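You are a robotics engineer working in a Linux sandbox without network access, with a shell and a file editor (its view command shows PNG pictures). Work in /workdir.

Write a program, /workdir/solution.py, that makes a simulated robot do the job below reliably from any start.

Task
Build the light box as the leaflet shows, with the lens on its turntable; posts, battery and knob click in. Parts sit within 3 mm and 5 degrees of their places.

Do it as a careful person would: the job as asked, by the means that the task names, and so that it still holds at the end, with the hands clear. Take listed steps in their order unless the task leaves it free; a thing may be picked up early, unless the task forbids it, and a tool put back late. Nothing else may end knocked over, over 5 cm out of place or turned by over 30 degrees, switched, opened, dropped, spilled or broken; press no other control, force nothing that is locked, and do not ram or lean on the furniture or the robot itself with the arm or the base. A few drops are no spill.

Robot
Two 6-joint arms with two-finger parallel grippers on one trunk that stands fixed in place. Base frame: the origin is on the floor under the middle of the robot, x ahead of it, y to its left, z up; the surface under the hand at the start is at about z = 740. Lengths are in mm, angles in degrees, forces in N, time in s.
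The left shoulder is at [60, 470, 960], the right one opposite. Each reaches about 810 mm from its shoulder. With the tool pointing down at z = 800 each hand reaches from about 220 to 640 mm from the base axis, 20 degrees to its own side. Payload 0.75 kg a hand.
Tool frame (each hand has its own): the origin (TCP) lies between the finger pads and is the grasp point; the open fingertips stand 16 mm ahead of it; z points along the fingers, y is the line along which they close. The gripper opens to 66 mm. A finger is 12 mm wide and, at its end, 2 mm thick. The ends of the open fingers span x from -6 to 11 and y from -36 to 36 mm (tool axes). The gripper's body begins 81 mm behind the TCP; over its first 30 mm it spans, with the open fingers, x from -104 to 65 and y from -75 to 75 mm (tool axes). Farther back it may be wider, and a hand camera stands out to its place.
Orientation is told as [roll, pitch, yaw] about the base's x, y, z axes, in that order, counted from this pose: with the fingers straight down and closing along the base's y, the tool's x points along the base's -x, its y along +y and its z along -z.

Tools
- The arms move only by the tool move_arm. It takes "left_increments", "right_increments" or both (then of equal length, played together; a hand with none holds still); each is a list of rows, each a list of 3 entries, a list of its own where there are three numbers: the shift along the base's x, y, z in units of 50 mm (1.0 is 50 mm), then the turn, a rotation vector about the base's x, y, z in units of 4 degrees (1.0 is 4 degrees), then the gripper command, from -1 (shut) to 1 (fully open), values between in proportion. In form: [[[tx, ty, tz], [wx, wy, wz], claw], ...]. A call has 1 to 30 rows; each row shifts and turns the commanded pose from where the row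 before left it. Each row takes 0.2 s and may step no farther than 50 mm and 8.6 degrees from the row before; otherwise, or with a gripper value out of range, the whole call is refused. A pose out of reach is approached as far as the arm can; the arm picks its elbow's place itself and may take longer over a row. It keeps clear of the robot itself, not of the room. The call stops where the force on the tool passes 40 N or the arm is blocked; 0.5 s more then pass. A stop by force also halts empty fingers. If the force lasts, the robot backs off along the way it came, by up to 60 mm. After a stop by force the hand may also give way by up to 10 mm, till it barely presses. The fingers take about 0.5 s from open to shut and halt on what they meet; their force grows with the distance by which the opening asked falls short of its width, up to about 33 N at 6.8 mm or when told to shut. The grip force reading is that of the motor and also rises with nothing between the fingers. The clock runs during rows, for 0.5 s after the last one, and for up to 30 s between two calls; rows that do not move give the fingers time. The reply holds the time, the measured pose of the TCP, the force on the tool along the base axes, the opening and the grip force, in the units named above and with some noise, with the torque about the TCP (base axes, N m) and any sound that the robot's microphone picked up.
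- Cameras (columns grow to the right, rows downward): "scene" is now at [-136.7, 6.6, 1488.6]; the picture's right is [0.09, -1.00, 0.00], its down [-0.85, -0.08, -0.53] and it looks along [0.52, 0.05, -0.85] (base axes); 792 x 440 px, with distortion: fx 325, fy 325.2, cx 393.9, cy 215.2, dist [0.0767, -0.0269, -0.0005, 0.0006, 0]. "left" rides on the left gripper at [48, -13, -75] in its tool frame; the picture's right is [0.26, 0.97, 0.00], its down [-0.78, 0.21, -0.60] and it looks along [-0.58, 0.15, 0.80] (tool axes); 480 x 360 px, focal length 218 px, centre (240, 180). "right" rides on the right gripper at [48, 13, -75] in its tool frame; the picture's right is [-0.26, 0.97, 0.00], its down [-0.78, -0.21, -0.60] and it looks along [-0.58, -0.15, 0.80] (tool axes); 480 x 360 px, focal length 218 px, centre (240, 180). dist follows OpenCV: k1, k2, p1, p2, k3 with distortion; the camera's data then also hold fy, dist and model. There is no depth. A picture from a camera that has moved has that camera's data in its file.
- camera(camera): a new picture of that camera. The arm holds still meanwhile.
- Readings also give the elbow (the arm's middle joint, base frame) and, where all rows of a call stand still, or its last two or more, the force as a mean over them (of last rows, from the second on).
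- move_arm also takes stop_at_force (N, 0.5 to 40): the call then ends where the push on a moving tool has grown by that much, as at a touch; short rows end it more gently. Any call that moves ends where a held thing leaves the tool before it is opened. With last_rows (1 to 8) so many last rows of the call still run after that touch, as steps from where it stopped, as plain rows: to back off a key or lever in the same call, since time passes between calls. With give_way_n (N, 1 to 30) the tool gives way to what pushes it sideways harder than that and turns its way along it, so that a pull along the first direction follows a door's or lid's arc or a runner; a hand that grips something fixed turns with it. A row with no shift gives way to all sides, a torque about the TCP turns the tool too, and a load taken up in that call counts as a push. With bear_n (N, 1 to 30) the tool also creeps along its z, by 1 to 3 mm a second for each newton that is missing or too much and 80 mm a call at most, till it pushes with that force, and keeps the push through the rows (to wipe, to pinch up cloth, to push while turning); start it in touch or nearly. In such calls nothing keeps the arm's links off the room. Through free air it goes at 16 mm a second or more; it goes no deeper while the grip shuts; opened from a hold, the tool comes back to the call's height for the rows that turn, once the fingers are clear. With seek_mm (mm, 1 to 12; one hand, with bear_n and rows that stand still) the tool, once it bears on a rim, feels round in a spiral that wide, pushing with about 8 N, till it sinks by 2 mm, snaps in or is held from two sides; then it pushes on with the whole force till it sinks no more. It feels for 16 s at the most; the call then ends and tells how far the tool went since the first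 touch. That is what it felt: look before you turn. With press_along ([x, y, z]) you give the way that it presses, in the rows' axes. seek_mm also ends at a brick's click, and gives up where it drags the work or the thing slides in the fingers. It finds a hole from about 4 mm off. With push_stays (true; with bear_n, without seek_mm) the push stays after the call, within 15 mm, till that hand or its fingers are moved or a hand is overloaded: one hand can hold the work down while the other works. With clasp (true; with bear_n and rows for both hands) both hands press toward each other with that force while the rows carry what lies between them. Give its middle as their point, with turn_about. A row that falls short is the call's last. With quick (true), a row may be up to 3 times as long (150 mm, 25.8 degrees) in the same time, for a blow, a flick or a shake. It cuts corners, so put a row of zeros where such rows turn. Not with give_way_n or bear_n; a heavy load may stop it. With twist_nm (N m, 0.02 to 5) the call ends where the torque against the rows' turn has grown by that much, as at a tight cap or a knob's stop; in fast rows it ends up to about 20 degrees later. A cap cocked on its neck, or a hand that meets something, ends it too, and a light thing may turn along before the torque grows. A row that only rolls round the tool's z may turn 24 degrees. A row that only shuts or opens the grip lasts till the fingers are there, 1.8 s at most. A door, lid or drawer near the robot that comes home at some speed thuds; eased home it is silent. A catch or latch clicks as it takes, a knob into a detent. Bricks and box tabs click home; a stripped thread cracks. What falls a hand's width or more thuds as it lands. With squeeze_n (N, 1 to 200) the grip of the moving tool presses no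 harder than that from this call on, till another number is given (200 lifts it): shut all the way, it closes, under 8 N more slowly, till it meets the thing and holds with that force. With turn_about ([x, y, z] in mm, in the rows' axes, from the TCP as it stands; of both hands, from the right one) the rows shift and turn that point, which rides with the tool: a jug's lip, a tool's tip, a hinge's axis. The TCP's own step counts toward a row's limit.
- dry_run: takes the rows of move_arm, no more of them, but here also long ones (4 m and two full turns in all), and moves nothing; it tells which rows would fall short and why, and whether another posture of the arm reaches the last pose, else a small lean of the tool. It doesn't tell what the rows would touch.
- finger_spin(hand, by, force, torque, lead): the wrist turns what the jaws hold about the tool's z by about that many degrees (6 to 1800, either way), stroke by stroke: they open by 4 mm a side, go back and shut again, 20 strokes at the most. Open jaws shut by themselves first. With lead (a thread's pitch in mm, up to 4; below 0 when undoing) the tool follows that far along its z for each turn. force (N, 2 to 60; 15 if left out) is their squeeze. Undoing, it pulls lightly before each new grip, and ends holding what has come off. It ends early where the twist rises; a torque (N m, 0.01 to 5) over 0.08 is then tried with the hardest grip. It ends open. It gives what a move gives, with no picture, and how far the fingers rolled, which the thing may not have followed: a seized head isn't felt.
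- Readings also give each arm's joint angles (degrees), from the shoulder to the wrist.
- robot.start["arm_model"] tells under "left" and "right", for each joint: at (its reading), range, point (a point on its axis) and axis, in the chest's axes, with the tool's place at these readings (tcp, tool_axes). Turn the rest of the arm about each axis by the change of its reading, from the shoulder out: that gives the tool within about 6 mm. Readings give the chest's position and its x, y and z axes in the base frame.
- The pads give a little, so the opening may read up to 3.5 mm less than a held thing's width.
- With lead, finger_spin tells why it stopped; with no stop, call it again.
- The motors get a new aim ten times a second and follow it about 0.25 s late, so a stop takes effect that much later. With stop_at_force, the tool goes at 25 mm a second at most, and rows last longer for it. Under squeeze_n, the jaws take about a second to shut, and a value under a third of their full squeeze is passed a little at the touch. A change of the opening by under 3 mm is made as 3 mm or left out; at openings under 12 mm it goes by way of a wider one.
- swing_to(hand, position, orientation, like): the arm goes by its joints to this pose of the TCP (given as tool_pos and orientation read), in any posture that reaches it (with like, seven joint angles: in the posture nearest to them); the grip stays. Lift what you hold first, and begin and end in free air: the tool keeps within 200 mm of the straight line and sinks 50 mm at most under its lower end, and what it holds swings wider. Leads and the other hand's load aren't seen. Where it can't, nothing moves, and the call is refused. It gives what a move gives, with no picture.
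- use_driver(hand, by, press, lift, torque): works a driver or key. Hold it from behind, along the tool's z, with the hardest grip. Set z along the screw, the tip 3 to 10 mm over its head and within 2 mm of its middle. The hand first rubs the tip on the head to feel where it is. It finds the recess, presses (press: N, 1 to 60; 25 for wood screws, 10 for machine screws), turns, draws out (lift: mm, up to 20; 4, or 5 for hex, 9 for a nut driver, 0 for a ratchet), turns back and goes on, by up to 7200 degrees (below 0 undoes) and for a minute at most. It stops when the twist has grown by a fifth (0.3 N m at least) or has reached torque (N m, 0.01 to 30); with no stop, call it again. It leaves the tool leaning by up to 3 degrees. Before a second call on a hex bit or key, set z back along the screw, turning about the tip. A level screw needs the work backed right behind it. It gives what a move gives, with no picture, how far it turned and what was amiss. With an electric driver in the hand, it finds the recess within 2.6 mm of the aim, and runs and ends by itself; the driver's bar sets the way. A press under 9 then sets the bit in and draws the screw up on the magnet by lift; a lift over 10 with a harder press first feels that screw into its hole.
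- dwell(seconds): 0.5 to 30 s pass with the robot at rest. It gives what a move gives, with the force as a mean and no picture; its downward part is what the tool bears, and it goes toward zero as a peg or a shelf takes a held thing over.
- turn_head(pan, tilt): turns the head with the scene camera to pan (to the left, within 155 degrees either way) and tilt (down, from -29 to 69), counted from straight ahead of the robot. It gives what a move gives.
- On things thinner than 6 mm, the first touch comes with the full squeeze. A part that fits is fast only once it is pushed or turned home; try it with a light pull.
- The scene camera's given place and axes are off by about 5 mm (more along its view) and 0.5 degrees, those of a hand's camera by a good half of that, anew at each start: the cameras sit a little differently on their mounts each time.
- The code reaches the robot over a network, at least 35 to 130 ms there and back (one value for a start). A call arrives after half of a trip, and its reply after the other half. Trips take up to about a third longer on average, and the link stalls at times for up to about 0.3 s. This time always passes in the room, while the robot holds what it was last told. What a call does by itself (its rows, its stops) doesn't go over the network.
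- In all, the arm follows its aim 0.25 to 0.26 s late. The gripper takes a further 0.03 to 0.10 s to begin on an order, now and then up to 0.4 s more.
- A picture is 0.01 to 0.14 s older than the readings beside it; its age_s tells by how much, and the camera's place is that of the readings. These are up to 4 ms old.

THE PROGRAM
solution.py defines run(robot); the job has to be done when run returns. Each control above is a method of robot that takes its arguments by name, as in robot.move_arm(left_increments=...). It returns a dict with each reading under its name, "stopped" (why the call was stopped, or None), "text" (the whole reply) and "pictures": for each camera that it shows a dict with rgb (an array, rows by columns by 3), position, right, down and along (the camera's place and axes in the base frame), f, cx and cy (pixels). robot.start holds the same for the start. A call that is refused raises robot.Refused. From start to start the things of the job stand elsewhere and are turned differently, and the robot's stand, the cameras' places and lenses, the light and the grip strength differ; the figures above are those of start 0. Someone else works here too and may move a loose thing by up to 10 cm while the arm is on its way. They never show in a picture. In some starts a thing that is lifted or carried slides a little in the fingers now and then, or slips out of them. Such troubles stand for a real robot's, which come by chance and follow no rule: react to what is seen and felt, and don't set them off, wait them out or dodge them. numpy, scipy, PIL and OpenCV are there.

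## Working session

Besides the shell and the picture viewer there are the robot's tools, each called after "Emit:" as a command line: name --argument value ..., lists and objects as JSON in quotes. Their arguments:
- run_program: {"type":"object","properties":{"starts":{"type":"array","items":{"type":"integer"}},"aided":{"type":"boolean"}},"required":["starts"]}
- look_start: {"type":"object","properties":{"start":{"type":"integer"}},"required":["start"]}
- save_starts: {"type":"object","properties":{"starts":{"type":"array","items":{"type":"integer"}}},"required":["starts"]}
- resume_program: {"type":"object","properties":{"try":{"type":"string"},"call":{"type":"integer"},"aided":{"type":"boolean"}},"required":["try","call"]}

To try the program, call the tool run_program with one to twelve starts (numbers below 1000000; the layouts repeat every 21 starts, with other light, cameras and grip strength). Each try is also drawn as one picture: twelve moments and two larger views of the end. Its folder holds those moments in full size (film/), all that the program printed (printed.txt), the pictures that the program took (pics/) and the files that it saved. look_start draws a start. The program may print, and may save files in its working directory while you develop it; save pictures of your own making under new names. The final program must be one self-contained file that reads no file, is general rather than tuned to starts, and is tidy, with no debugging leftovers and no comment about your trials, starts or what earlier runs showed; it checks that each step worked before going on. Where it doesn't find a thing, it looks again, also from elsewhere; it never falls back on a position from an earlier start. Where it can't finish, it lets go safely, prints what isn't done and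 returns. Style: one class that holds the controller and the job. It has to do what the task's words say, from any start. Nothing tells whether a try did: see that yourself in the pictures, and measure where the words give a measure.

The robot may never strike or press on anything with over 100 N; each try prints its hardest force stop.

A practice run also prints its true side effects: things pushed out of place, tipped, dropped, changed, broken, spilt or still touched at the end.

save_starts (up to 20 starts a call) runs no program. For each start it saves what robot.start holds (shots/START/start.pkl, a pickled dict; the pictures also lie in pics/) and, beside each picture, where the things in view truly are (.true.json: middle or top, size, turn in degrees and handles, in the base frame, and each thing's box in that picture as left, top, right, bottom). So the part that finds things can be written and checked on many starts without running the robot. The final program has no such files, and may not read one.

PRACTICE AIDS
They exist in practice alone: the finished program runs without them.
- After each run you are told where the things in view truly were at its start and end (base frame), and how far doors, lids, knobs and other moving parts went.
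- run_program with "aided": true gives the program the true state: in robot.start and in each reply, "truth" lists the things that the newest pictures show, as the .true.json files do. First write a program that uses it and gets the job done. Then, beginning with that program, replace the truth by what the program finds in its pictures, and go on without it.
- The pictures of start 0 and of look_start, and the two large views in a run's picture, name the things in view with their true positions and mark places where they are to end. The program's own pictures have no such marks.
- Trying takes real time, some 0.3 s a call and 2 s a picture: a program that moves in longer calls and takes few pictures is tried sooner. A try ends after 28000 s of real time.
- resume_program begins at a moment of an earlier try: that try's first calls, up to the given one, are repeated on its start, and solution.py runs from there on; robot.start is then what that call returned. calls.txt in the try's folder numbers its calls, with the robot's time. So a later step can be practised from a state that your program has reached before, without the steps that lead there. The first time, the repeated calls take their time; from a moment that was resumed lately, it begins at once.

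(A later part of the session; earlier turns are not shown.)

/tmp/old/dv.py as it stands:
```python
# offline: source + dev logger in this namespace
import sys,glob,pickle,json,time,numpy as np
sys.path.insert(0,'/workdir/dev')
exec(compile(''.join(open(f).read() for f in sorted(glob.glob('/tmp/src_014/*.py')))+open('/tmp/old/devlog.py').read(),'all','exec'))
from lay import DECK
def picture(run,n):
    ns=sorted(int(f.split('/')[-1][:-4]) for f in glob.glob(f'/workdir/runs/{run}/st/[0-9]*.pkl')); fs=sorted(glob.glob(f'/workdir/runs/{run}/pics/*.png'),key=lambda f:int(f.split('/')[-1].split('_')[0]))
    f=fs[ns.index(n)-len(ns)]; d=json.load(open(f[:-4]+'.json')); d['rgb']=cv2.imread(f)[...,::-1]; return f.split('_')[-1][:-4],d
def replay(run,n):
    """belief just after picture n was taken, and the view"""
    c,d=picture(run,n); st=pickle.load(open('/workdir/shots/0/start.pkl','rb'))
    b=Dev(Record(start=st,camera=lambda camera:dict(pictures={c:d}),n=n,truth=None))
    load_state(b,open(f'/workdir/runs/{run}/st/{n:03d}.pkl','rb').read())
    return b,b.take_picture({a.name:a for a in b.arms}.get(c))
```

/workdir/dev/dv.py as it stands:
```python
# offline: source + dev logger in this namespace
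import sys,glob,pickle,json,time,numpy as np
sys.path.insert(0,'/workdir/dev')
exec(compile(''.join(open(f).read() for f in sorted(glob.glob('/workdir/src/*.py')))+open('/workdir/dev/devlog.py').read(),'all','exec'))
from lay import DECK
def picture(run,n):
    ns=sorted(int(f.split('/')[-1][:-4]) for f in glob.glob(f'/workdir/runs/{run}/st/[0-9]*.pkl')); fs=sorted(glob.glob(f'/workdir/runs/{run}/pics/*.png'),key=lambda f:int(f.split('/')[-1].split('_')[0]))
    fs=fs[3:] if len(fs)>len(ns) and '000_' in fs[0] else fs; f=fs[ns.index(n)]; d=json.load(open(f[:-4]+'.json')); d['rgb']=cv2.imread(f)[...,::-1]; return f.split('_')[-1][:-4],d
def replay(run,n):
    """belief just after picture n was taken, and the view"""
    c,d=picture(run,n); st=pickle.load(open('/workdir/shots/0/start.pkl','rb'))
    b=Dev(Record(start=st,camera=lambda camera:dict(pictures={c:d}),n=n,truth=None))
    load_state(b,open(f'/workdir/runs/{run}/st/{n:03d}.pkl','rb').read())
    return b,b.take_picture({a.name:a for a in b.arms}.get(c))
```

```bash
cd /workdir; cat lg.sh; W=175 ./lg.sh 023_start85 343 500 "fit .* deck|way |fit . tool|fit .* post"
```

```text
#!/bin/bash
# lg.sh run from to [egrep -v pattern] : compact log
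awk -v a=$2 -v b=$3 '$1>=a && $1<=b' runs/$1/out.txt | grep -vE "${4:-^$}" | sed -E 's/ +/ /g; s/^ //; s/ sd\[[^]]*\]//; s/-0\.0\b/0/g; s/\b0\.0\b/0/g; s/right/R/g; s/left/L/g; s/ gap [0-9.]+ / /' | cut -c1-${W:-150}
343 612 MEASURED post [1.1 -1.8 0.7] sure True clicked True
343 612 ===== 8 backdrop deck [454.9 -16.5 768.5 -0.1 -0.1 1.6]
343 612 > pick cost4.8 pad[-24 -0 125] way[0.87 -0.00 -0.50]
344 614 gap L 19.0 -> 19.2
347 623 fit L backdrop n79 met0.92 chi2 [-0.1 0 -1.4 0.1 0.4 0] err[-0.6 1.1 -0.4] t0
348 625 slide L [492.5 184.6 900.1] short [0.1 -0.3 -0.8] F [-3 2 1] 
349 626 steer L err [0.5 0.3 -1.1] F [-3 2 2] 
350 627 steer L err [0.4 0.6 -0.7] F [-3 3 2] 
351 628 gap L 0 -> 1.8
352 632 slide L [521.8 184.5 1032.9] short [-0.3 -1.8 1.1] F [0 0 -3] feet[14.0 200.9 132.6 187.9 197.2 130.6]
353 632 fit L backdrop n27 met0.82 chi0 [1.0 0 0.2 -0.1 -0.2 0.2] err[0.2 1.7 -1.2] t1
353 632 > insert L
355 638 fit L backdrop n27 met0.61 chi0 [0 -0.1 0 -0.1 0 0.1] err[1.0 1.1 -1.7] t0
355 638 uncertainty 2.81
358 651 fit R backdrop n35 met0.94 chi2 [-2.2 -1.0 1.0 0 0.4 0.1] err[-0.2 2.6 -0.6] t0
358 651 uncertainty 1.80
361 662 fit R backdrop n74 met0.89 BOLD(0.49) chi0 [3.3 1.2 -0.8 0.5 -0.2 -0.2] err[0.3 0 -1.8] t0
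361 662 uncertainty 6.36
364 670 fit R backdrop n103 met0.84 chi1 [-2.3 -1.3 -0.2 -0.4 0.5 -0.1] err[-0.4 1.3 -1.3] t0
365 672 slide L [549.4 17.2 1053.1] short [-0.2 0.1 -2.2] F [12 -7 1] feet[96.5 86.0 155.0 95.9 -88.0 155.7]
366 672 fit R backdrop n100 met0.82 chi1 [0 0.2 -0.3 0 0 0.1] err[0 1.1 -1.4] t1
367 673 steer L err [0.5 -0.4 0.2 0.3 -0.4 1.0] F [11 -7 1] feet[95.6 86.3 149.2 95.4 -87.7 150.0]
368 674 steer L err [-0.6 0.6 0.5 -0.9 0.6 1.3] F [12 -6 0] feet[94.6 87.3 139.0 94.3 -86.7 139.8]
369 675 steer L err [-0.5 -0.7 3.1 -0.9 -0.7 5.6] F [10 -5 2] feet[94.6 86.0 136.9 94.2 -88.0 139.4]
370 675 fit R backdrop n114 met0.91 chi1 [-1.3 0.1 -1.6 0.1 0.2 0] err[-0.4 2.9 -3.0] t2
371 676 steer L err [0 0.2 2.6 0.1 0.3 5.8] F [7 -4 2] feet[95.2 86.9 134.1 95.3 -87.0 137.3]
372 676 fit R backdrop n114 met0.90 chi0 [0.1 -0.3 0 -0.1 -0.1 -0.2] err[-0.1 2.0 -3.9] t2
374 679 slide L [547.1 19.0 1058.2] short [0.6 -0.8 3.0] F [-11 5 -3] feet[94.8 88.4 152.3 93.4 -85.6 155.0]
375 679 fit L backdrop n27 met0.67 chi1 [0.6 0.2 0 -0.1 -0.3 0.3] err[0.1 2.5 -3.9] t2
376 679 fit R backdrop n103 met0.84 chi2 [0.7 0.5 -0.3 0.3 -0.1 -0.2] err[0.3 1.8 -4.3] t2
376 679 uncertainty 0.94
378 685 fit R backdrop n81 met1.00 chi7 [1.3 0.3 2.6 0 -0.3 0] err[0.1 0 -1.3] t2
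378 685 uncertainty 0.49
381 694 fit R backdrop n35 met0.91 chi3 [-0.1 -0.6 0.2 -0.1 0 0] err[0 0.2 -1.5] t2
381 694 uncertainty 0.41
382 695 slide L [549.0 17.1 1053.0] short [-0.1 -0.1 -0.2] F [-10 4 -3] feet[94.9 86.7 153.2 95.3 -87.3 153.2]
383 695 fit R backdrop n37 met0.78 chi3 [0 0.3 0 0 0 0] err[-0.3 0.6 -1.3] t0
384 697 steer L err [1.9 -0.5 4.4 2.7 -0.5 4.6] F [1 -0 1] feet[97.0 86.1 153.4 97.8 -87.9 153.6]
385 698 steer L err [-2.0 -0.1 -1.6 -0.9 0 -3.0] F [8 -4 2] feet[93.1 86.7 145.4 94.3 -87.3 144.0]
386 699 steer L err [-1.4 -0.7 0.3 -1.4 -0.7 -0.6] F [5 -3 0] feet[93.7 86.0 145.3 93.7 -88.0 144.4]
387 700 steer L err [0.3 0.2 2.5 0.4 0.2 1.9] F [3 -1 1] feet[95.4 86.9 145.5 95.6 -87.1 144.9]
388 701 steer L err [2.2 -0.9 6.7 2.5 -0.9 6.9] F [1 -0 2] feet[97.3 85.8 145.2 97.6 -88.2 145.4]
390 703 slide L [550.7 16.4 1055.1] short [0.5 0 3.2] F [-9 4 -2] feet[96.9 85.5 151.8 96.8 -88.5 152.3]
391 703 fit L backdrop n28 met0.44 REJECT chi0 [0.5 0.2 0.1 0.1 -0.2 0.1] err[0.6 0.9 -1.6] t0
392 703 fit R backdrop n37 met0.95 chi1 [-3.6 0.2 0 0.1 1.0 0] err[0.6 3.2 -1.6] t1
392 703 uncertainty 2.15
394 709 fit R backdrop n87 met0.76 chi29 [3.1 0.1 -0.4 -0.2 -1.2 -0.1] err[0.3 1.6 -1.2] t1
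394 709 uncertainty 0.42
395 710 slide L [548.8 16.0 1053.0] short [-0.4 -1.4 -11.4] F [0 -0 -2] feet[97.2 86.7 163.9 96.0 -87.3 165.6]
396 710 fit R backdrop n79 met0.72 chi1 [0.1 0 0.1 0 0 0] err[0.1 1.1 -1.7] t1
397 712 slide L [548.8 16.1 1057.0] short [-0.8 0.1 5.1] F [11 -6 1] feet[94.8 87.3 152.2 96.1 -86.7 151.2]
398 713 slide L [548.8 16.1 1053.0] short [0.8 0.2 2.7] F [12 -6 1] feet[93.9 87.0 150.5 93.5 -87.0 149.8]
399 714 steer L err [-1.8 0.2 -0.9 -2.6 0.1 -1.3] F [10 -6 1] feet[93.4 86.9 148.1 92.5 -87.1 147.7]
400 715 steer L err [2.5 -0.3 0.8 1.2 -0.3 1.7] F [3 -1 0] feet[97.6 86.3 147.8 96.3 -87.7 148.7]
401 716 steer L err [1.2 0.3 1.3 0.2 0.3 1.6] F [10 -5 2] feet[96.4 87.0 146.3 95.4 -87.0 146.6]
402 717 steer L err [1.4 -0.8 3.3 0.9 -0.8 4.0] F [5 -2 0] feet[96.5 85.8 146.3 96.0 -88.2 147.0]
403 718 steer L err [1.0 0.2 -0.1 0.6 0.2 -0.3] F [9 -5 0] feet[96.1 86.9 138.4 95.7 -87.1 138.2]
404 719 steer L err [0.6 0.4 -0.8 -0.3 0.4 -1.3] F [10 -5 2] feet[95.7 87.1 131.5 94.8 -86.9 131.1]
405 719 fit R backdrop n95 met0.77 chi0 [0.2 -0.4 -0.1 0 0 0] err[0.2 1.4 -1.3] t0
406 721 steer L err [1.0 -0.6 3.8 -0.2 -0.6 3.9] F [7 -4 2] feet[96.1 86.1 128.1 94.9 -87.9 128.3]
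407 722 steer L err [1.5 -0.7 1.6 0.7 -0.7 1.7] F [9 -4 1] feet[96.6 86.0 119.6 95.8 -88.0 119.8]
408 723 steer L err [1.2 -0.9 0.6 -0.3 -0.9 1.3] F [8 -4 0] feet[96.3 85.9 101.7 94.8 -88.1 102.4]
409 725 steer L err [1.7 -0.5 -3.3 0.2 -0.5 0.2] F [2 -0 2] feet[96.7 86.3 63.0 95.2 -87.7 66.5]
410 726 steer L err [1.9 -1.0 -3.1 -1.0 -1.1 -1.6] F [-7 5 0] feet[96.9 85.9 23.3 94.0 -88.1 24.9]
411 728 steer L err [2.8 -5.4 9.7 1.7 -5.3 17.1] F [3 -0 14] feet[97.6 81.5 8.6 96.6 -92.4 16.1]
412 729 bear 6 feet[94.6 86.8 8.4 94.0 -87.2 8.3] F [-2 -0 6] gap 1.8
413 730 steer L err [4.4 1.0 9.0 2.0 1.0 6.2] F [-17 16 10] feet[99.4 87.9 8.0 97.0 -86.1 5.2]
414 732 bear 6 feet[100.7 85.3 8.2 99.6 -88.6 9.2] F [12 -5 14] gap 1.8
415 733 bear 12 feet[100.4 85.3 8.1 99.6 -88.7 9.1] F [10 -6 17] gap 1.8
417 734 fit R backdrop n88 met0.68 chi1 [-1.0 -0.8 -0.5 -0.3 0.6 -0.3] err[0.1 0.9 -2.3] t0
419 739 slide L [552.6 15.4 1055.8] short [-0.1 -0.8 3.4] F [-10 6 -4] feet[99.6 87.0 152.5 97.4 -86.9 151.2]
420 739 fit L backdrop n27 met0.59 chi0 [0.7 0.2 0.1 0 0 0.3] err[3.6 -0.3 -1.7] t0
421 739 fit R backdrop n87 met0.77 chi1 [-0.2 -0.3 0.8 -0.1 0 0.2] err[1.1 0 -0.9] t0
421 739 uncertainty 1.44
423 745 fit R backdrop n82 met0.93 chi3 [0.3 -0.3 -0.1 0.1 0.1 -0.1] err[0.2 -0.5 -0.6] t1
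423 745 uncertainty 0.38
424 746 slide L [552.2 17.1 1052.5] short [-0.5 1.2 0] F [-10 5 -2] feet[95.5 86.1 153.3 95.1 -87.9 152.5]
425 746 fit R backdrop n82 met0.96 chi1 [0 0.2 -0.1 0.1 0 0] err[0.6 -0.7 -0.7] t0
426 748 steer L err [0.6 -0.4 4.1 0.3 -0.4 3.6] F [1 -2 -0] feet[95.8 86.3 153.1 95.4 -87.7 152.6]
427 749 steer L err [1.2 -1.4 2.4 0.7 -1.4 2.1] F [9 -3 4] feet[96.3 85.2 140.9 95.8 -88.8 140.6]
428 750 steer L err [1.4 -1.7 4.6 1.8 -1.7 5.9] F [11 -4 5] feet[96.6 85.0 139.5 97.0 -89.0 140.8]
429 750 fit R backdrop n88 met0.90 chi0 [-0.3 -0.1 0.1 -0.1 0.2 -0.1] err[0.2 -0.8 -1.3] t1
431 752 slide L [555.0 16.7 1054.8] short [0.3 -0.5 1.8] F [-10 6 -3] feet[96.6 86.3 153.6 97.5 -87.7 154.1]
432 752 fit L backdrop n27 met0.56 chi0 [1.4 0.4 0.6 0.2 -0.4 0.1] err[0.7 -1.6 0] t1
433 752 fit R backdrop n79 met0.88 chi1 [-1.0 0.1 -0.2 0 0.5 0] err[0.7 -0.3 -0.2] t1
433 752 uncertainty 0.71
435 757 fit R backdrop n94 met0.91 chi2 [0.2 0.2 -0.7 0 -0.2 0] err[1.2 -0.6 -1.7] t1
435 757 uncertainty 0.30
436 759 slide L [551.9 17.4 1052.7] short [0.8 -0.2 -0.7] F [6 -3 -1] feet[95.1 86.9 153.7 94.2 -87.1 153.8]
437 759 fit R backdrop n96 met0.95 chi1 [0.2 0.1 -0.1 0 -0.1 0] err[0.5 -0.7 -1.9] t0
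438 760 steer L err [1.2 -1.5 1.4 0 -1.5 1.9] F [10 -4 1] feet[96.3 85.2 150.4 95.1 -88.8 150.9]
439 761 steer L err [1.0 -1.5 3.0 -0.5 -1.5 3.5] F [7 -4 0] feet[96.1 85.2 150.0 94.6 -88.8 150.5]
440 762 steer L err [1.2 -0.3 3.5 -0.6 -0.3 4.0] F [6 -3 -1] feet[96.3 86.4 148.5 94.6 -87.6 149.0]
441 763 steer L err [1.6 -0.8 4.3 -0.1 -0.8 5.1] F [5 -4 0] feet[96.7 85.9 147.3 95.0 -88.1 148.1]
442 764 steer L err [1.2 -1.2 2.1 -1.0 -1.2 3.2] F [10 -5 4] feet[96.3 85.5 140.6 94.1 -88.5 141.7]
443 765 steer L err [1.6 -1.4 4.9 -0.1 -1.4 6.3] F [9 -5 4] feet[96.7 85.3 140.6 95.0 -88.7 142.0]
444 765 fit R backdrop n103 met0.96 chi0 [-0.6 0.3 -0.2 0.1 0.2 0.1] err[1.1 -1.2 -1.4] t1
446 768 slide L [551.3 17.0 1055.2] short [-0.7 0.3 7.5] F [-10 6 -2] feet[96.6 86.4 147.8 94.5 -87.6 147.5]
447 768 fit L backdrop n27 met0.78 chi0 [0.7 0.1 0.2 0.1 -0.2 0] err[0.9 -1.1 -1.6] t0
448 768 fit R backdrop n98 met0.95 chi0 [-0.5 0.1 -0.1 0 0.3 0] err[0.9 -1.0 -1.7] t0
448 768 uncertainty 0.40
449 769 slide L [552.0 17.7 1052.7] short [-0.2 -0.2 -1.9] F [6 -2 -1] feet[95.1 86.8 154.9 95.7 -87.2 154.9]
450 769 fit R backdrop n93 met0.96 chi4 [-0.2 -0.2 -0.1 -0.1 0 0] err[1.4 -1.6 -1.7] t0
451 770 steer L err [0.8 0.7 1.1 1.9 0.7 0.8] F [13 -7 1] feet[95.9 87.3 150.1 97.0 -86.7 149.8]
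452 771 steer L err [0.2 0.7 0.6 0.8 0.7 0.3] F [13 -6 1] feet[95.3 87.4 147.6 95.9 -86.6 147.3]
453 772 steer L err [-0.2 1.2 1.0 0.7 1.2 0.6] F [12 -7 0] feet[95.0 87.9 146.0 95.8 -86.1 145.6]
454 773 steer L err [0.1 1.0 1.1 0.9 1.0 1.0] F [11 -6 1] feet[95.3 87.7 144.1 96.0 -86.3 144.0]
455 774 steer L err [-0.3 0.6 0 0.7 0.6 -0.1] F [11 -8 1] feet[94.8 87.3 138.1 95.9 -86.7 138.0]
456 775 steer L err [-0.2 -0.6 0.4 0 -0.6 1.1] F [11 -5 1] feet[94.9 86.1 132.5 95.1 -87.9 133.2]
457 775 fit R backdrop n106 met0.90 chi0 [-0.5 0.1 -0.4 0.1 0 0.1] err[0.5 -0.5 -2.0] t1
458 776 steer L err [-0.3 0.3 0.9 1.0 0.3 1.3] F [10 -6 -0] feet[94.8 87.1 127.7 96.1 -86.9 128.2]
459 776 fit R backdrop n106 met0.86 chi0 [0.5 0 0.1 0 -0.2 -0.1] err[1.0 -0.5 -1.5] t1
460 778 steer L err [-0.1 -0.5 1.5 0.5 -0.5 2.5] F [6 -2 -0] feet[94.9 86.3 120.1 95.6 -87.7 121.2]
461 779 steer L err [0.3 -1.5 0 0.1 -1.5 1.9] F [10 -4 1] feet[95.3 85.3 103.8 95.2 -88.7 105.8]
462 781 steer L err [1.9 -1.4 3.6 1.0 -1.3 8.8] F [3 -1 4] feet[96.9 85.4 76.6 96.0 -88.5 81.8]
463 782 steer L err [2.4 -3.7 4.4 2.8 -3.5 11.9] F [5 -4 6] feet[97.4 83.2 46.2 97.8 -90.7 53.7]
464 784 steer L err [2.6 -4.3 2.6 2.4 -4.1 9.6] F [5 -3 5] feet[97.6 82.7 16.3 97.4 -91.2 23.3]
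465 785 steer L err [2.8 -5.9 10.3 2.8 -5.7 18.9] F [1 1 12] feet[97.8 81.0 9.3 97.8 -92.8 17.9]
466 786 bear 6 feet[93.5 86.7 9.2 93.1 -87.3 9.8] F [-2 0 5] gap 1.8
467 787 steer L err [1.0 -0.3 9.8 -1.3 -0.3 7.8] F [-16 13 8] feet[96.0 86.7 8.8 93.7 -87.3 6.8]
468 788 bear 6 feet[97.7 84.7 8.9 97.2 -89.3 10.3] F [12 -7 12] gap 1.8
469 790 bear 12 feet[97.6 84.6 8.9 97.8 -89.4 10.6] F [7 -6 15] gap 1.8
471 790 fit R backdrop n109 met0.85 chi2 [-3.8 -0.3 -0.2 -0.3 1.4 -0.1] err[0.3 0.8 -1.8] t0
473 792 gap L 19.0 -> 18.9
474 794 slide L [553.6 55.7 931.6] short [-0.1 0.4 -1.2] F [9 -4 -1] 
475 794 fit L backdrop n63 met0.58 chi4 [0 -0.2 -1.9 -0.2 0.9 -2.0] err[0.3 -0.1 6.5] t0
476 794 fit R backdrop n128 met0.85 BOLD(0.52) chi7 [-3.3 -2.7 0.4 0.5 0 2.2] err[-2.9 3.2 6.9] t0
476 794 MEASURED backdrop [3.3 8.4 1.8] sure True clicked False
476 794 > recover
476 794 ===== 8 backdrop deck [458.3 -13.0 768.6 -0.1 0 -0.1]
476 794 > pick cost4.9 pad[24 -0 125] way[-0.87 -0.00 -0.50]
478 801 gap R 19.0 -> 19.2
480 808 fit R backdrop n69 met0.45 REJECT chi12 [-0.3 -1.4 -2.6 -0.1 0.3 0.1] err[-1.9 4.2 6.9] t0
480 808 ## TROUBLE the backdrop is not where it was
480 808 > recover
480 808 ===== 8 backdrop deck [458.3 -13.0 768.6 -0.1 0 -0.1]
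480 808 > examine backdrop
483 818 gap R 66.0 -> 66.1
484 818 fit R backdrop n60 met0.29 REJECT chi1 [-0.1 0.1 -0.3 -0.1 0.1 0.1] err[-1.9 4.3 6.9] t0
486 824 gap L 66.0 -> 65.5
487 824 fit L backdrop n54 met0.69 BOLD(0.40) chi1 [1.4 2.7 0 0 0 -1.4] err[0.8 2.9 6.9] t0
487 824 > pick cost4.8 pad[24 0 125] way[-0.87 0.00 -0.50]
488 826 gap R 19.0 -> 19.2
491 834 fit R backdrop n66 met0.36 REJECT chi1 [-0.1 -0.7 -0.3 0 0 0] err[0.8 2.9 6.9] t0
491 834 ## TROUBLE the backdrop is not where it was
491 834 > recover
491 834 ===== 8 backdrop deck [458.2 -13.0 768.6 -0.1 0 -0.2]
491 834 > examine backdrop
493 836 fit L backdrop n47 met0.72 chi2 [0.1 0.2 -0.1 0 0 0.1] err[0.8 2.9 6.9] t0
493 836 > pick cost4.8 pad[24 -0 125] way[-0.87 0.00 -0.50]
495 837 fit R backdrop n68 met0.40 REJECT chi12 [-0.9 -1.5 -2.5 -0.1 0.5 -0.1] err[0.8 2.9 6.9] t0
495 837 ## TROUBLE the backdrop is not where it was
495 837 > recover
495 837 ===== 8 backdrop deck [458.4 -12.9 768.6 -0.1 0 -0.2]
495 837 > examine backdrop
497 840 fit L backdrop n40 met0.82 BOLD(0.60) chi0 [0 0.8 0 0 0 0.5] err[1.5 2.9 6.9] t0
497 840 > pick cost4.9 pad[24 -0 125] way[-0.87 0.00 -0.50]
499 841 fit R backdrop n69 met0.44 REJECT chi8 [-0.2 -2.1 -1.5 -0.1 0.3 -0.1] err[1.5 2.9 6.9] t0
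499 841 ## TROUBLE the backdrop is not where it was
499 841 ## GAVE UP step
499 841 > empty_hands
499 841 > recover
499 841 > put_back
499 841 ===== 9 diffuser deck [458.5 -12.9 768.6 -0.1 0 -0.2]
499 841 > pick cost6.9 pad[-24 -0 125] way[0.50 -0.00 -0.87]
```

```bash
cd /workdir; sed -n '/^def kind/,$p' src/2_kit.py | sed -n '1,200p' | grep -v "^$" | cut -c1-170
```

```text
def kind(name, solids, edges, grips, turns, tint=(0, 0, 0), **traits):
    """A sort of part. It fits in `turns` ways round its z, goes into its place over the last `entry` mm, if its `feet`
    are within `play`, bears a `shove` where it sticks, and lies about in one of its `rests`."""
    solids = np.array(solids, float)
    frames, widths, costs = (np.concatenate(column) for column in zip(*grips))
    balls = hand_balls(1)
    balls[:, 3] += np.where(balls[:, 4] == 0, 5, -0.5)
    points = put(frames, balls[:, :3] + (widths[:, None] / 2 * balls[:, 4])[..., None] * Y)
    keep = (distance(points, arrange([(frame(), solids)])) > balls[:, 3]).all(1)
    if turns > 1:
        keep &= frames[:, :3, 1].sum(1) > 0
    defaults = dict(colour=None, clicks=False, set_down=False, rise=25.0, rests=[frame()], feet=np.zeros((1, 3)),
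                    play=2.0, shove=12, under=None, nearest=120, sights=circle(solids[0, 3] + 2, 2)[:, :3])
    return Record(name=name, solids=solids, edges=np.vstack(edges), balls=filling(solids), tint=unit(tint),
                  grips=frames[keep], widths=widths[keep], costs=costs[keep], middle=solids[0, :3],
                  turns=spin(Z, np.arange(turns) * 360 / turns), **{**defaults, **traits})
def slant(direction):
    return np.arccos(np.clip(-direction[:, 2], -1, 1)) / RAD
def post_edges():
    side = [line((10, 10, 0), (10, 10, POST_HEIGHT), X, Y), line((6, 6, -14), (6, 6, 0), X, Y, SHADED, 3)]
    for way in (-1, 1):
        side += [line((10, 2.6 * way, 0), (10, 2.6 * way, POST_HEIGHT), X, -way * Y, BRIGHTER, 10),
                 line((10, 2.6 * way, 0), (10, 10 * way, 0), -Z, X),
                 line((10, 2.6 * way, POST_HEIGHT), (10, 10 * way, POST_HEIGHT), Z, X)]
    return [moved(turn, np.vstack(side)) for turn in spin(Z, [0, 90, 180, 270])]
def battery_edges():
    """A foot with sharp edges and a chamfer, under a body with round ones."""
    edges = [rim(-27.8, 27.8, -12.9, 12.9, 3.5, -Z, CURVED, step=4), rim(-25.5, 25.5, -10.6, 10.6, 0.3, -Z, step=4)]
    edges[0][:, 6:9] = unit(1.5 * edges[0][:, 9:12] - Z)
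    edges[1][:, 9:12] = unit(1.5 * edges[1][:, 9:12] - Z)
    for a, b in grid([-1, 1], [-1, 1]):
        corner, mirror = np.array([24.8 * a, 10 * b, 60.6]), np.array([a, b, 1])
        edges.append(line(mirror * [27.8, 12.9, 3], mirror * [27.8, 12.9, 15], a * X, b * Y, step=3))
        for end, one, two in (([1, 1, 0.27], X, Y), ([0, 1, 1], Y, Z), ([1, 0, 1], X, Z)):
            normals = [mirror * (np.cos(angle) * one + np.sin(angle) * two) for angle in np.arange(0, 91, 15) * RAD]
            edges += [line(corner + 3 * first, corner * end + 3 * first, first, second, CURVED, 4) for first, second in
                      zip(normals, normals[1:])]
    return edges
def beam(name, half_length, half_width, height, pins, **traits):
    holes = [circle(4.25, height, mark=BRIGHTER, hole=True, x=x) for x in (-SPAN, SPAN)]
    return kind(name, [block(-half_length, half_length, -half_width, half_width, 0, height)]
                + [drum(3, height - 1, height + 11, x) for x in pins],
                [box_edges(half_length, half_width, 0, height)] + holes,
                [pinches(grid(np.arange(-84, 85, 12), [0], [10]), Y, 2 * half_width,
                         lambda at, way: (at[:, 0] / 35)**2 + (slant(way) / 60)**2)], 2, entry=11.0,
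                feet=grid([-SPAN, SPAN], [0], [0]), play=2.4, nearest=170, sights=grid([-95, -60, 0, 60, 95], [-13, 13], [-12, 6]), **traits)
def panel(name, **traits):
    points = np.vstack([grid(np.arange(-72, 73, 12), [0], [125]), grid([-77, 77], [0], [35, 65, 95])])
    return kind(name, [block(-89, 89, -1.5, 1.5, 0, 137)], [box_edges(89, 1.5, 0, 137, 6)],
                [pinches(points, Y, 3, lambda at, way: (at[:, 0] / 40)**2 + (slant(way) / 70)**2)], 2,
                entry=POST_HEIGHT, rise=150.0, nearest=170, sights=grid([-85, -45, 0, 45, 85], [-3, 3], [0, 30]),
                feet=grid([-87, 87], [0], [0]), play=1.3, shove=0, under=POST, **traits)
TURNTABLE = kind("turntable", [drum(29, 13.5, 24), drum(17.5, 0, 14)],
                 [circle(29, 24), circle(29, 13.5, -Z), barrel(29, 13.5, 24), circle(17.5, 0.3, -Z), barrel(17.5, 0, 13)],
                 [pinches([(0, 0, 19)], Y, 58, lambda at, way: (slant(way) / 40)**2)], 24, (-1, -1, -1),
                 colour="dark", entry=11.0, set_down=True)
LENS = kind("lens", [drum(23.7, 0, 45.3)],
            [circle(23.4, 45.3, mark=CURVED), circle(23.4, 44.3, mark=DARKER), circle(24.1, 38.3, mark=BRIGHTER),
             barrel(23.5, 38.5, 43.5), barrel(24.25, 22, 34), barrel(23.6, 8, 19)],
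            [pinches([(0, 0, 28), (0, 0, 36)], Y, 49, lambda at, way: (slant(way) / 40)**2)], 24, (-1, -1, -1),
            colour="red ring", under=TURNTABLE, entry=0.0, set_down=True)
KNOB = kind("knob", [drum(11, 0, 18)], [circle(11, 18), circle(11, 0, -Z), barrel(11, 0, 18)],
            [pinches([(0, 0, 12)], Y, 22, lambda at, way: (slant(way) / 40)**2)], 24, (1, -0.3, -0.7),
            colour="orange", entry=10.0, clicks=True, set_down=True)
BATTERY = kind("battery", [block(-28, 28, -13, 13, 0, 64)], battery_edges(),
               [pinches(grid([0], [0, -4], [18, 32, 46]), X, 56, lambda at, way: (at[:, 2] / 16 - 2)**2 - at[:, 1] / 4),
                pinches(grid([0], [0], [32, 50]), Y, 26, lambda at, way: (slant(way) / 60)**2),
                pinches(grid([-12, 0, 12], [-5], [32]), Z, 64, lambda at, way: 7 + np.abs(at[:, 0]) / 12)], 1, (-1, 0.6, -0.4),
               colour="green", entry=11.0, clicks=True, set_down=True, rise=35.0, rests=[spin(X, -90)])
POST = kind("post", [block(-10, 10, -10, 10, 0, POST_HEIGHT), block(-6, 6, -6, 6, -16, 1),
                     drum(3.1, POST_HEIGHT - 1, POST_HEIGHT + 11)], post_edges(),
            [pinches(grid([0], [0], [45, 65, 85, 105, 120, 132]), Y, 20,
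                     lambda at, way: ((at[:, 2] - 100) / 50)**2 + ((slant(way) - 50) / 35)**2)], 4,
            entry=16.0, clicks=True, rise=40.0, feet=grid([0], [0], [-16]), sights=grid([-11, 11], [-11, 11], [-20, 0, 30]))
# Held like this, a post hangs from the fingers as a stick with which to push things.
STICK_GRIPS = ((put(POST.grips, [PAD])[:, 0, 2] > 130) & (np.abs(slant(POST.grips[:, :3, 2]) - 52.5) < 3)
               & (POST.grips[:, 2, 0] < 0))
BACKDROP = panel("backdrop", tint=(-1, -0.2, 0.6))
DIFFUSER = panel("diffuser")
RAIL = beam("rail", 106, 9, RAIL_HEIGHT, (-50, 50), tint=(-1, -1, -1), colour="dark", under=POST)
BAR = beam("light bar", 107, 11, 13, (), tint=(0.6, 0.2, -1), colour="gold", under=RAIL)
# The leaflet's steps: a sort of part and its place on the deck.
STEPS = ([(TURNTABLE, shift(z=TURNTABLE_TOP - 24)), (LENS, shift(z=TURNTABLE_TOP)), (KNOB, frame(SHAFT)), (BATTERY, frame(POCKET))]
         + [(POST, shift(x, y)) for x, y in CORNERS]
         + [(BACKDROP, shift(SPAN) @ spin(Z, 90)), (DIFFUSER, shift(y=-SPAN)), (DIFFUSER, shift(y=SPAN))]
         + [(RAIL, shift(0, y, POST_HEIGHT)) for y in (SPAN, -SPAN)]
         + [(BAR, shift(x, 0, POST_HEIGHT + RAIL_HEIGHT) @ spin(Z, 90)) for x in (50, -50)])
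# Where the racks on the work board hold their parts.
RACKED = ([(POST, shift(-105, y, -2)) for y in (165, 225, 285, 345)] + [(BACKDROP, shift(60, 200, -17))]
          + [(DIFFUSER, shift(60, y, -17)) for y in (260, 320)])
def top_of(solids, points):
    """Height of some blocks, or else of the table, under points."""
    over = (np.abs(points[..., None, :2] - solids[:, :2]) <= solids[:, 3:5]).all(-1)
    return np.where(over, solids[:, 2] + solids[:, 5], TABLE_TOP).max(-1)
def skin(solids, step=3.0):
    """Points spread through solids, out to their surfaces."""
    points = []
    for solid in solids:
        inner = grid(*[np.linspace(-h, h, 2 + int(2 * h / step)) for h in solid[3:6]])
        if solid[6]:
            inner[:, :2] *= np.minimum(1, solid[3] / np.maximum(norm(inner[:, :2]), 1e-6))[:, None]
        points.append(inner + solid[:3])
    return np.vstack(points)
def contour(size, is_round, height):
    """Points round a block or a drum of some half sizes."""
    if is_round:
        return circle(size[0], height)[::2, :3]
    square = grid(*[np.linspace(-1, 1, 7)] * 2, [1])
    return square[np.abs(square[:, :2]).max(1) == 1] * [size[0], size[1], height]
def pushed(half, rounding, rods, friction=0.5, gyration=32.0):
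    """The poses that a block with rounded corners goes through as upright rods push it, each along its own
    row of points. Points are complex numbers in the block's first frame."""
    place, turn, poses = np.zeros(len(rods), complex), np.zeros(len(rods)), []
    for rod, way in zip(rods.T[1:], np.diff(rods).T):
        rod, way = np.exp(-1j * turn) * [rod - place, way]
        touch = np.clip(rod.real, -half[0], half[0]) + 1j * np.clip(rod.imag, -half[1], half[1])
        inward = np.exp(1j * np.angle(touch - rod))
        way, lever = way / inward, 1j * touch / inward
        force = way - lever * (lever.conj() * way).real / (gyration**2 + np.abs(lever)**2)
        force = 1 + 1j * np.clip(force.imag / np.maximum(force.real, 1e-3), -friction, friction)
        turning = (lever.conj() * force).real / gyration**2
        amount = np.maximum(rounding - np.abs(touch - rod), 0) / (1 + turning * lever.real)
        place, turn = place + amount * force * inward * np.exp(1j * turn), turn + amount * turning
        poses.append(shift(place.real, place.imag) @ spin(Z, turn / RAD))
    return np.stack(poses, 1)
def settled(sort, T, ground):
    """The pose in which a part comes to rest from T, and whether it lies near a step in the ground."""
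    points = put(T, skin(sort.solids))
    points = points[points[:, 2] < points[:, 2].min() + 1]
    middle = put(T, [sort.middle])[0]
    lever = points[:, :2] - middle[:2]
    rise, along_x, along_y = linprog([1, 0, 0], -np.c_[np.ones(len(points)), lever], points[:, 2] - ground(points),
                                     bounds=[(None, None), (-0.4, 0.4), (-0.4, 0.4)]).x
    about = frame(np.r_[middle[:2], points[:, 2].min()])
    uneven = np.ptp(ground(points[:, None] + grid([-4, 4], [-4, 4], [0]))) > 0
    return about @ twist([0, 0, rise, along_y / RAD, -along_x / RAD, 0]) @ inv(about) @ T, uneven
```

```bash
cd /workdir; W=165 ./lg.sh 023_start85 654 800 "fit .* deck|way |fit . tool|fit .* post" | sed -E 's/diffuser/D/; s/ F \[[^]]*\]//; s/ short \[[^]]*\]//; s/steer . err \[[^]]*\]/st/; s/slide . \[[^]]*\]/sl/'
```

```text
654 1070 fit R D n94 met0.95 chi3 [0.1 -0.1 -0.4 -0.3 0 0.3] err[3.3 -0.4 -1.0] t0
654 1070 MEASURED D [2.5 0.5 0.8] sure True clicked False
654 1070 ===== 10 D deck [457.9 -13.2 768.5 -0.1 0 -0.1]
654 1070 > pick cost1.1 pad[-0 0 125] way[0.38 -0.00 -0.92]
655 1072 gap L 19.0 -> 19.2
658 1080 fit L D n62 met0.77 chi1 [-0.2 0.9 0 0.1 0.2 -0.1] err[0.8 0.5 0.3] t0
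659 1082 sl 
660 1083 st 
661 1084 st 
662 1086 gap L 0 -> 1.8
663 1090 sl feet[4.5 318.0 135.1 178.4 319.7 134.4]
664 1090 fit L D n35 met0.65 chi0 [0.1 0 -1.0 0.1 0 0.1] err[0.5 1.0 -1.2] t0
664 1090 > insert L
666 1094 fit L D n35 met0.69 chi0 [-0.3 0.2 -0.4 0.1 0.1 0] err[0.6 0.9 -2.0] t0
666 1094 uncertainty 2.92
669 1109 gap R 66.0 -> 66.1
670 1109 fit R D n96 met0.96 chi1 [-0.7 -0.5 0 -0.1 0 0.2] err[0 0.6 -1.2] t1
670 1109 uncertainty 1.39
673 1119 fit R D n91 met0.89 chi4 [1.5 -0.4 0.4 0.1 -0.2 0] err[0.5 0.6 -1.4] t1
673 1119 uncertainty 0.30
674 1120 sl feet[-84.2 94.1 156.6 89.8 93.8 157.5]
675 1120 fit R D n89 met0.98 chi0 [0 -0.1 0 0 0 0] err[1.4 0.7 -1.5] t0
676 1122 st feet[-87.5 94.4 149.6 86.5 93.4 150.6]
677 1122 st feet[-86.9 93.8 148.0 87.1 92.8 149.4]
678 1124 st feet[-86.5 95.0 144.3 87.5 93.6 145.6]
679 1124 st feet[-86.8 95.4 142.5 87.2 94.3 143.8]
680 1126 st feet[-87.9 95.6 137.3 86.1 94.7 138.4]
681 1126 st feet[-87.2 94.9 133.0 86.8 94.0 134.4]
682 1126 fit R D n92 met0.92 chi0 [0.2 -0.1 0.2 0 0 0] err[1.5 0.4 -0.7] t1
683 1128 st feet[-87.2 95.0 127.8 86.8 94.2 129.2]
684 1128 fit R D n115 met0.97 chi0 [-0.1 0 -0.1 0 0 0] err[1.1 0.5 -1.1] t1
685 1129 st feet[-87.2 94.6 120.4 86.8 93.8 122.0]
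686 1130 st feet[-87.1 94.9 105.5 86.9 93.3 107.1]
687 1132 st feet[-86.7 95.1 77.2 87.3 93.3 79.1]
688 1134 st feet[-84.4 92.6 40.6 89.5 89.9 46.1]
689 1135 st feet[-82.5 91.1 9.2 91.4 87.8 16.4]
690 1136 st feet[-82.5 91.0 2.6 91.3 87.7 9.8]
691 1137 st feet[-82.7 91.2 0.5 91.1 87.8 7.7]
692 1138 bear 6 feet[-88.1 96.2 1.1 85.9 96.9 0.6] gap 1.8
693 1140 st feet[-89.0 96.9 4.0 84.9 98.8 -0.8]
695 1140 fit R D n82 met0.89 BOLD(0.64) chi0 [1.8 3.0 0.4 1.3 0.2 -0.2] err[0.6 3.1 -1.0] t1
697 1146 sl feet[-88.9 98.8 156.9 84.9 100.4 151.0]
698 1146 fit L D n33 met0.67 chi5 [-0.5 -4.4 -0.6 -1.8 0.3 0.4] err[-0.3 0.4 -1.7] t2
699 1146 fit R D n90 met0.92 chi2 [1.6 0.1 0.5 0 -1.6 -0.2] err[-0.6 0.5 -1.2] t2
699 1146 uncertainty 0.86
701 1152 fit R D n103 met0.93 chi1 [-0.3 0.1 0.2 0 0 0] err[-0.1 0.1 -0.5] t2
701 1152 uncertainty 0.42
702 1154 sl feet[-85.7 93.6 155.6 88.3 94.4 156.7]
703 1154 fit R D n103 met0.90 chi0 [-0.2 0 -0.1 0 0 0] err[-0.2 -0.2 -0.5] t0
704 1155 st feet[-86.8 95.0 147.8 87.2 95.5 148.8]
705 1156 st feet[-86.8 95.2 145.7 87.2 95.3 146.7]
706 1157 st feet[-86.6 94.9 141.3 87.4 94.5 142.6]
707 1158 st feet[-86.3 94.6 141.1 87.7 94.0 143.0]
708 1158 fit R D n106 met0.89 chi0 [-0.8 0.7 -0.2 0.2 0.3 0] err[-0.4 0 -0.7] t0
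710 1161 sl feet[-88.5 97.5 153.8 85.5 95.8 153.4]
711 1161 fit L D n34 met0.80 chi1 [0.8 0.7 -0.6 0.2 -0.4 -0.1] err[-0.4 1.7 -1.5] t0
712 1161 fit R D n104 met0.92 chi1 [0.2 -0.5 0.4 0 0.1 0.1] err[-0.1 1.1 -1.2] t0
712 1161 uncertainty 0.86
715 1173 fit R D n98 met0.87 chi1 [-0.2 -0.4 -0.1 0 0.1 0.1] err[-0.5 0.4 -1.1] t0
715 1173 uncertainty 0.54
717 1176 fit R D n100 met0.95 chi1 [-0.1 0.2 -0.1 0 0 0] err[-0.2 0.3 -1.3] t0
717 1176 uncertainty 0.52
720 1187 fit R D n88 met0.94 chi0 [0 0 0 0 0.1 0] err[-0.1 0 -1.2] t0
721 1189 sl feet[-87.3 93.3 153.1 86.7 94.9 153.0]
722 1189 fit R D n88 met0.99 chi0 [0 0 0 0 0 0] err[-0.3 -0.2 -0.5] t0
723 1190 sl feet[-86.7 93.6 157.1 87.3 93.7 156.9]
724 1191 sl feet[-84.7 95.7 153.8 89.3 94.1 155.7]
725 1192 sl feet[-87.6 94.9 155.3 86.4 95.7 153.9]
726 1194 sl feet[-87.6 95.0 153.7 86.4 95.5 154.1]
727 1195 st feet[-86.7 94.2 149.3 87.3 94.7 150.1]
728 1196 st feet[-87.2 94.4 139.0 86.8 94.2 139.8]
729 1197 st feet[-87.1 94.9 134.2 86.9 93.9 135.0]
730 1197 fit R D n91 met0.84 chi0 [-0.5 0.2 0.3 0.1 0.1 0] err[-0.7 -0.1 -0.7] t0
731 1198 st feet[-87.1 95.0 131.5 86.9 94.2 131.8]
732 1198 fit R D n92 met0.90 chi0 [0.2 -0.2 0.1 -0.1 0 0] err[-0.1 -0.2 -0.8] t0
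733 1199 st feet[-87.2 94.9 126.5 86.8 94.5 126.7]
734 1200 st feet[-87.1 94.8 115.6 86.9 94.1 115.8]
735 1202 st feet[-86.2 94.1 94.6 87.8 93.3 95.1]
736 1204 st feet[-86.5 94.5 57.3 87.5 92.7 58.9]
737 1206 st feet[-84.9 93.3 20.7 89.0 90.3 25.0]
738 1207 st feet[-83.7 92.3 0.3 90.2 89.5 5.5]
739 1208 st feet[-83.5 92.7 0.1 90.4 89.6 5.5]
740 1209 bear 6 feet[-87.1 96.2 1.1 86.9 96.1 1.4] gap 1.8
741 1210 st feet[-89.4 96.8 4.0 84.6 97.7 -0.6]
743 1211 fit R D n90 met0.80 chi4 [2.2 1.8 -0.1 0.6 0.1 -0.1] err[1.9 2.2 -0.9] t0
745 1216 sl feet[-87.8 97.6 159.2 86.1 98.5 153.7]
746 1216 fit L D n33 met0.82 chi4 [-0.6 -2.1 -0.4 -0.8 0.2 0.3] err[1.9 1.2 -2.0] t2
747 1216 fit R D n87 met0.95 chi5 [0.6 -0.4 0.7 0 -1.4 -0.1] err[0.8 1.0 -1.4] t2
747 1216 uncertainty 0.86
749 1224 fit R D n103 met0.95 chi1 [-0.3 0.1 -0.2 0 0.1 0] err[0 0.3 -0.6] t2
749 1224 uncertainty 0.41
750 1225 sl feet[-87.5 95.8 153.8 86.5 94.5 154.8]
751 1225 fit R D n105 met0.96 chi1 [-0.2 0.1 0.1 0 0 0] err[-0.1 0.5 -1.1] t0
752 1226 sl feet[-87.6 94.9 155.5 86.4 95.5 154.9]
753 1228 sl feet[-84.4 94.1 155.6 89.6 94.4 156.5]
754 1228 st feet[-87.4 95.5 148.2 86.6 94.4 148.8]
755 1230 st feet[-87.4 95.6 146.9 86.6 94.2 147.5]
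756 1230 st feet[-86.3 94.6 146.8 87.7 93.2 148.1]
757 1232 st feet[-87.1 95.1 141.5 86.9 93.5 142.1]
758 1232 st feet[-86.8 94.0 139.4 87.2 92.8 141.4]
759 1232 fit R D n108 met0.93 chi1 [-0.1 0.7 0.1 0.2 0 0] err[0.4 0.1 -1.1] t1
761 1235 sl feet[-88.5 92.7 150.5 85.5 93.2 151.1]
762 1235 fit L D n35 met0.89 chi0 [0.4 0.4 -0.6 0.2 -0.2 -0.2] err[0.1 0.8 -1.7] t0
763 1235 fit R D n105 met0.92 chi1 [0.6 -0.2 0.6 0 -0.2 0] err[0.3 0.4 -1.2] t1
763 1235 uncertainty 0.86
765 1240 fit R D n125 met0.94 BOLD(0.61) chi1 [1.0 0 3.8 -0.6 -0.4 0] err[0.8 0.8 3.5] t1
765 1240 uncertainty 6.35
768 1252 fit R D n101 met0.92 chi4 [-2.2 -0.1 -4.4 0.3 0.9 0.1] err[-0.9 1.2 -1.0] t1
768 1252 uncertainty 1.80
771 1262 fit R D n105 met0.94 chi3 [1.6 -0.7 -0.2 0.1 -0.2 0.1] err[0.4 1.1 -0.7] t1
772 1263 sl feet[-85.8 96.4 154.1 88.2 96.4 154.7]
773 1263 fit R D n89 met0.96 chi1 [-0.1 0 0.2 0 0 0] err[0.9 0.5 -1.0] t0
774 1264 st feet[-87.0 93.8 149.7 87.0 93.6 149.9]
775 1265 st feet[-88.6 94.9 143.1 85.4 94.9 142.2]
776 1266 st feet[-87.1 93.3 144.9 86.9 93.1 144.8]
777 1267 st feet[-87.5 95.2 142.3 86.5 95.3 141.6]
778 1268 st feet[-86.6 94.7 137.8 87.3 94.4 137.1]
779 1268 fit R D n91 met0.90 chi0 [0 0 0.2 0 0.1 -0.1] err[0.8 0.9 -0.9] t1
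780 1270 st feet[-86.8 95.1 133.8 87.2 94.5 132.6]
781 1270 fit R D n103 met0.90 chi0 [-0.1 -0.1 0 0 0 0.1] err[0.6 1.0 -1.3] t1
782 1271 st feet[-86.7 95.0 128.8 87.3 94.6 127.3]
783 1271 fit R D n114 met0.93 chi0 [-0.2 0.1 -0.5 0 0 0] err[0.7 0.9 -0.9] t1
784 1272 st feet[-86.8 95.5 119.2 87.2 94.8 117.4]
785 1273 st feet[-85.9 95.2 104.5 88.1 94.4 102.7]
786 1274 st feet[-85.6 95.7 81.2 88.4 94.7 80.3]
787 1276 st feet[-87.3 96.4 41.1 86.7 95.1 40.4]
788 1278 st feet[-86.4 95.6 2.6 87.6 93.7 3.9]
789 1279 st feet[-86.1 95.3 0.5 87.9 93.3 1.8]
790 1280 st feet[-84.8 95.3 -0.3 89.2 93.2 1.6]
792 1281 fit R D n90 met0.74 chi4 [2.8 -0.6 1.4 -0.3 -0.1 0.3] err[4.1 -0.3 -0.4] t0
794 1283 gap L 19.0 -> 18.9
795 1285 sl 
796 1285 fit L D n61 met0.95 chi0 [0 0.1 0 -0.1 -0.1 -0.2] err[4.0 -0.2 0.6] t0
797 1285 fit R D n107 met0.73 chi1 [-0.8 -0.3 0.3 -0.1 0.5 0.1] err[4.0 -0.3 0.9] t0
797 1285 MEASURED D [4.0 2.4 0.8] sure True clicked False
797 1285 > recover
797 1285 ===== 10 D deck [458.2 -14.4 768.1 -0.1 0 -0.1]
797 1285 > pick cost1.3 pad[-0 0 125] way[0.38 -0.00 -0.92]
799 1287 fit L D n77 met0.71 chi1 [-0.3 0.2 -0.3 0.1 0 0] err[4.0 -0.3 0.9] t0
800 1288 sl 
```

```bash
cd /workdir; cat dev/ovs.py dev/crop2.py; python3 dev/ovs.py /tmp/o.png 3 0.55 023_start85:471 457 480 361 392 394
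```

```text
"""ovs.py out cols scale run:n ... overlay sheet"""
import sys,cv2,numpy as np
out,cols,sc=sys.argv[1],int(sys.argv[2]),float(sys.argv[3]); ims=[]; run=None
for a in sys.argv[4:]:
    if ':' in a: run,a=a.split(':')
    im=cv2.imread(f'/workdir/runs/{run}/ov/{int(a):03d}.jpg'); im=cv2.resize(im,(int(960*sc),int(720*sc)),interpolation=cv2.INTER_AREA); cv2.putText(im,a,(4,18),0,.7,(0,0,255),2); ims.append(im)
while len(ims)%cols: ims.append(ims[0]*0)
cv2.imwrite(out,np.vstack([np.hstack(ims[i:i+cols]) for i in range(0,len(ims),cols)]))
"""crop2.py out run zoom cols name:n ... : gamma-brightened crops about a part with its believed edges"""
from dv import *
out,run,size,cols=sys.argv[1:5]; size=int(size); cols=int(cols); ims=[]
for a in sys.argv[5:]:
    name,n=a.split(':')[:2]; r=a.split(':')[2] if a.count(':')>1 else run
    b,v=replay(r,int(n)); v.dots=[]
    if v.arm: b.mask_fingers(v)
    ps=[p for p in b.parts if p.name.startswith(name)]; eye=b.world(v.camera)
    p=min(ps,key=lambda p:norm(put(b.world(p),[p.kind.middle])[0]-put(eye,[[0,0,120]])[0]))
    k=getattr(sys.modules['dv'],'KINDS'); p.edges=p.kind.edges
    b.fit(v,b.deck); b.fit(v,p,0)
    T=inv(b.world(v.camera))@b.world(p); e=b.edges_in_view(v,p,T); px=project(v,put(T,skin(p.solids[:1],10))); c=(px.min(0)+px.max(0))/2; half=int(np.ptp(px,axis=0).max()*.62)+3; c=c.round()
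    raw=picture(r,int(n))[1]['rgb']
    im=cv2.getRectSubPix(np.ascontiguousarray(raw[...,::-1]),(2*half+1,2*half+1),tuple(map(float,c))); z=size/(2*half+1); im=cv2.resize((255*(im/255)**.55).astype(np.uint8),(size,size),interpolation=cv2.INTER_CUBIC)
    for q in project(v,put(T,e[:,:3])): cv2.circle(im,tuple(((q-c+half+.5)*z-.5).round().astype(int).tolist()),1,(0,255,0),-1)
    if v.arm: im=np.ascontiguousarray(im[::-1,::-1])
    cv2.putText(im,n,(3,14),0,.5,(0,0,255),1); ims.append(im)
while len(ims)%cols: ims.append(ims[0]*0)
cv2.imwrite(out,np.vstack([np.hstack(ims[i:i+cols]) for i in range(0,len(ims),cols)]))
```

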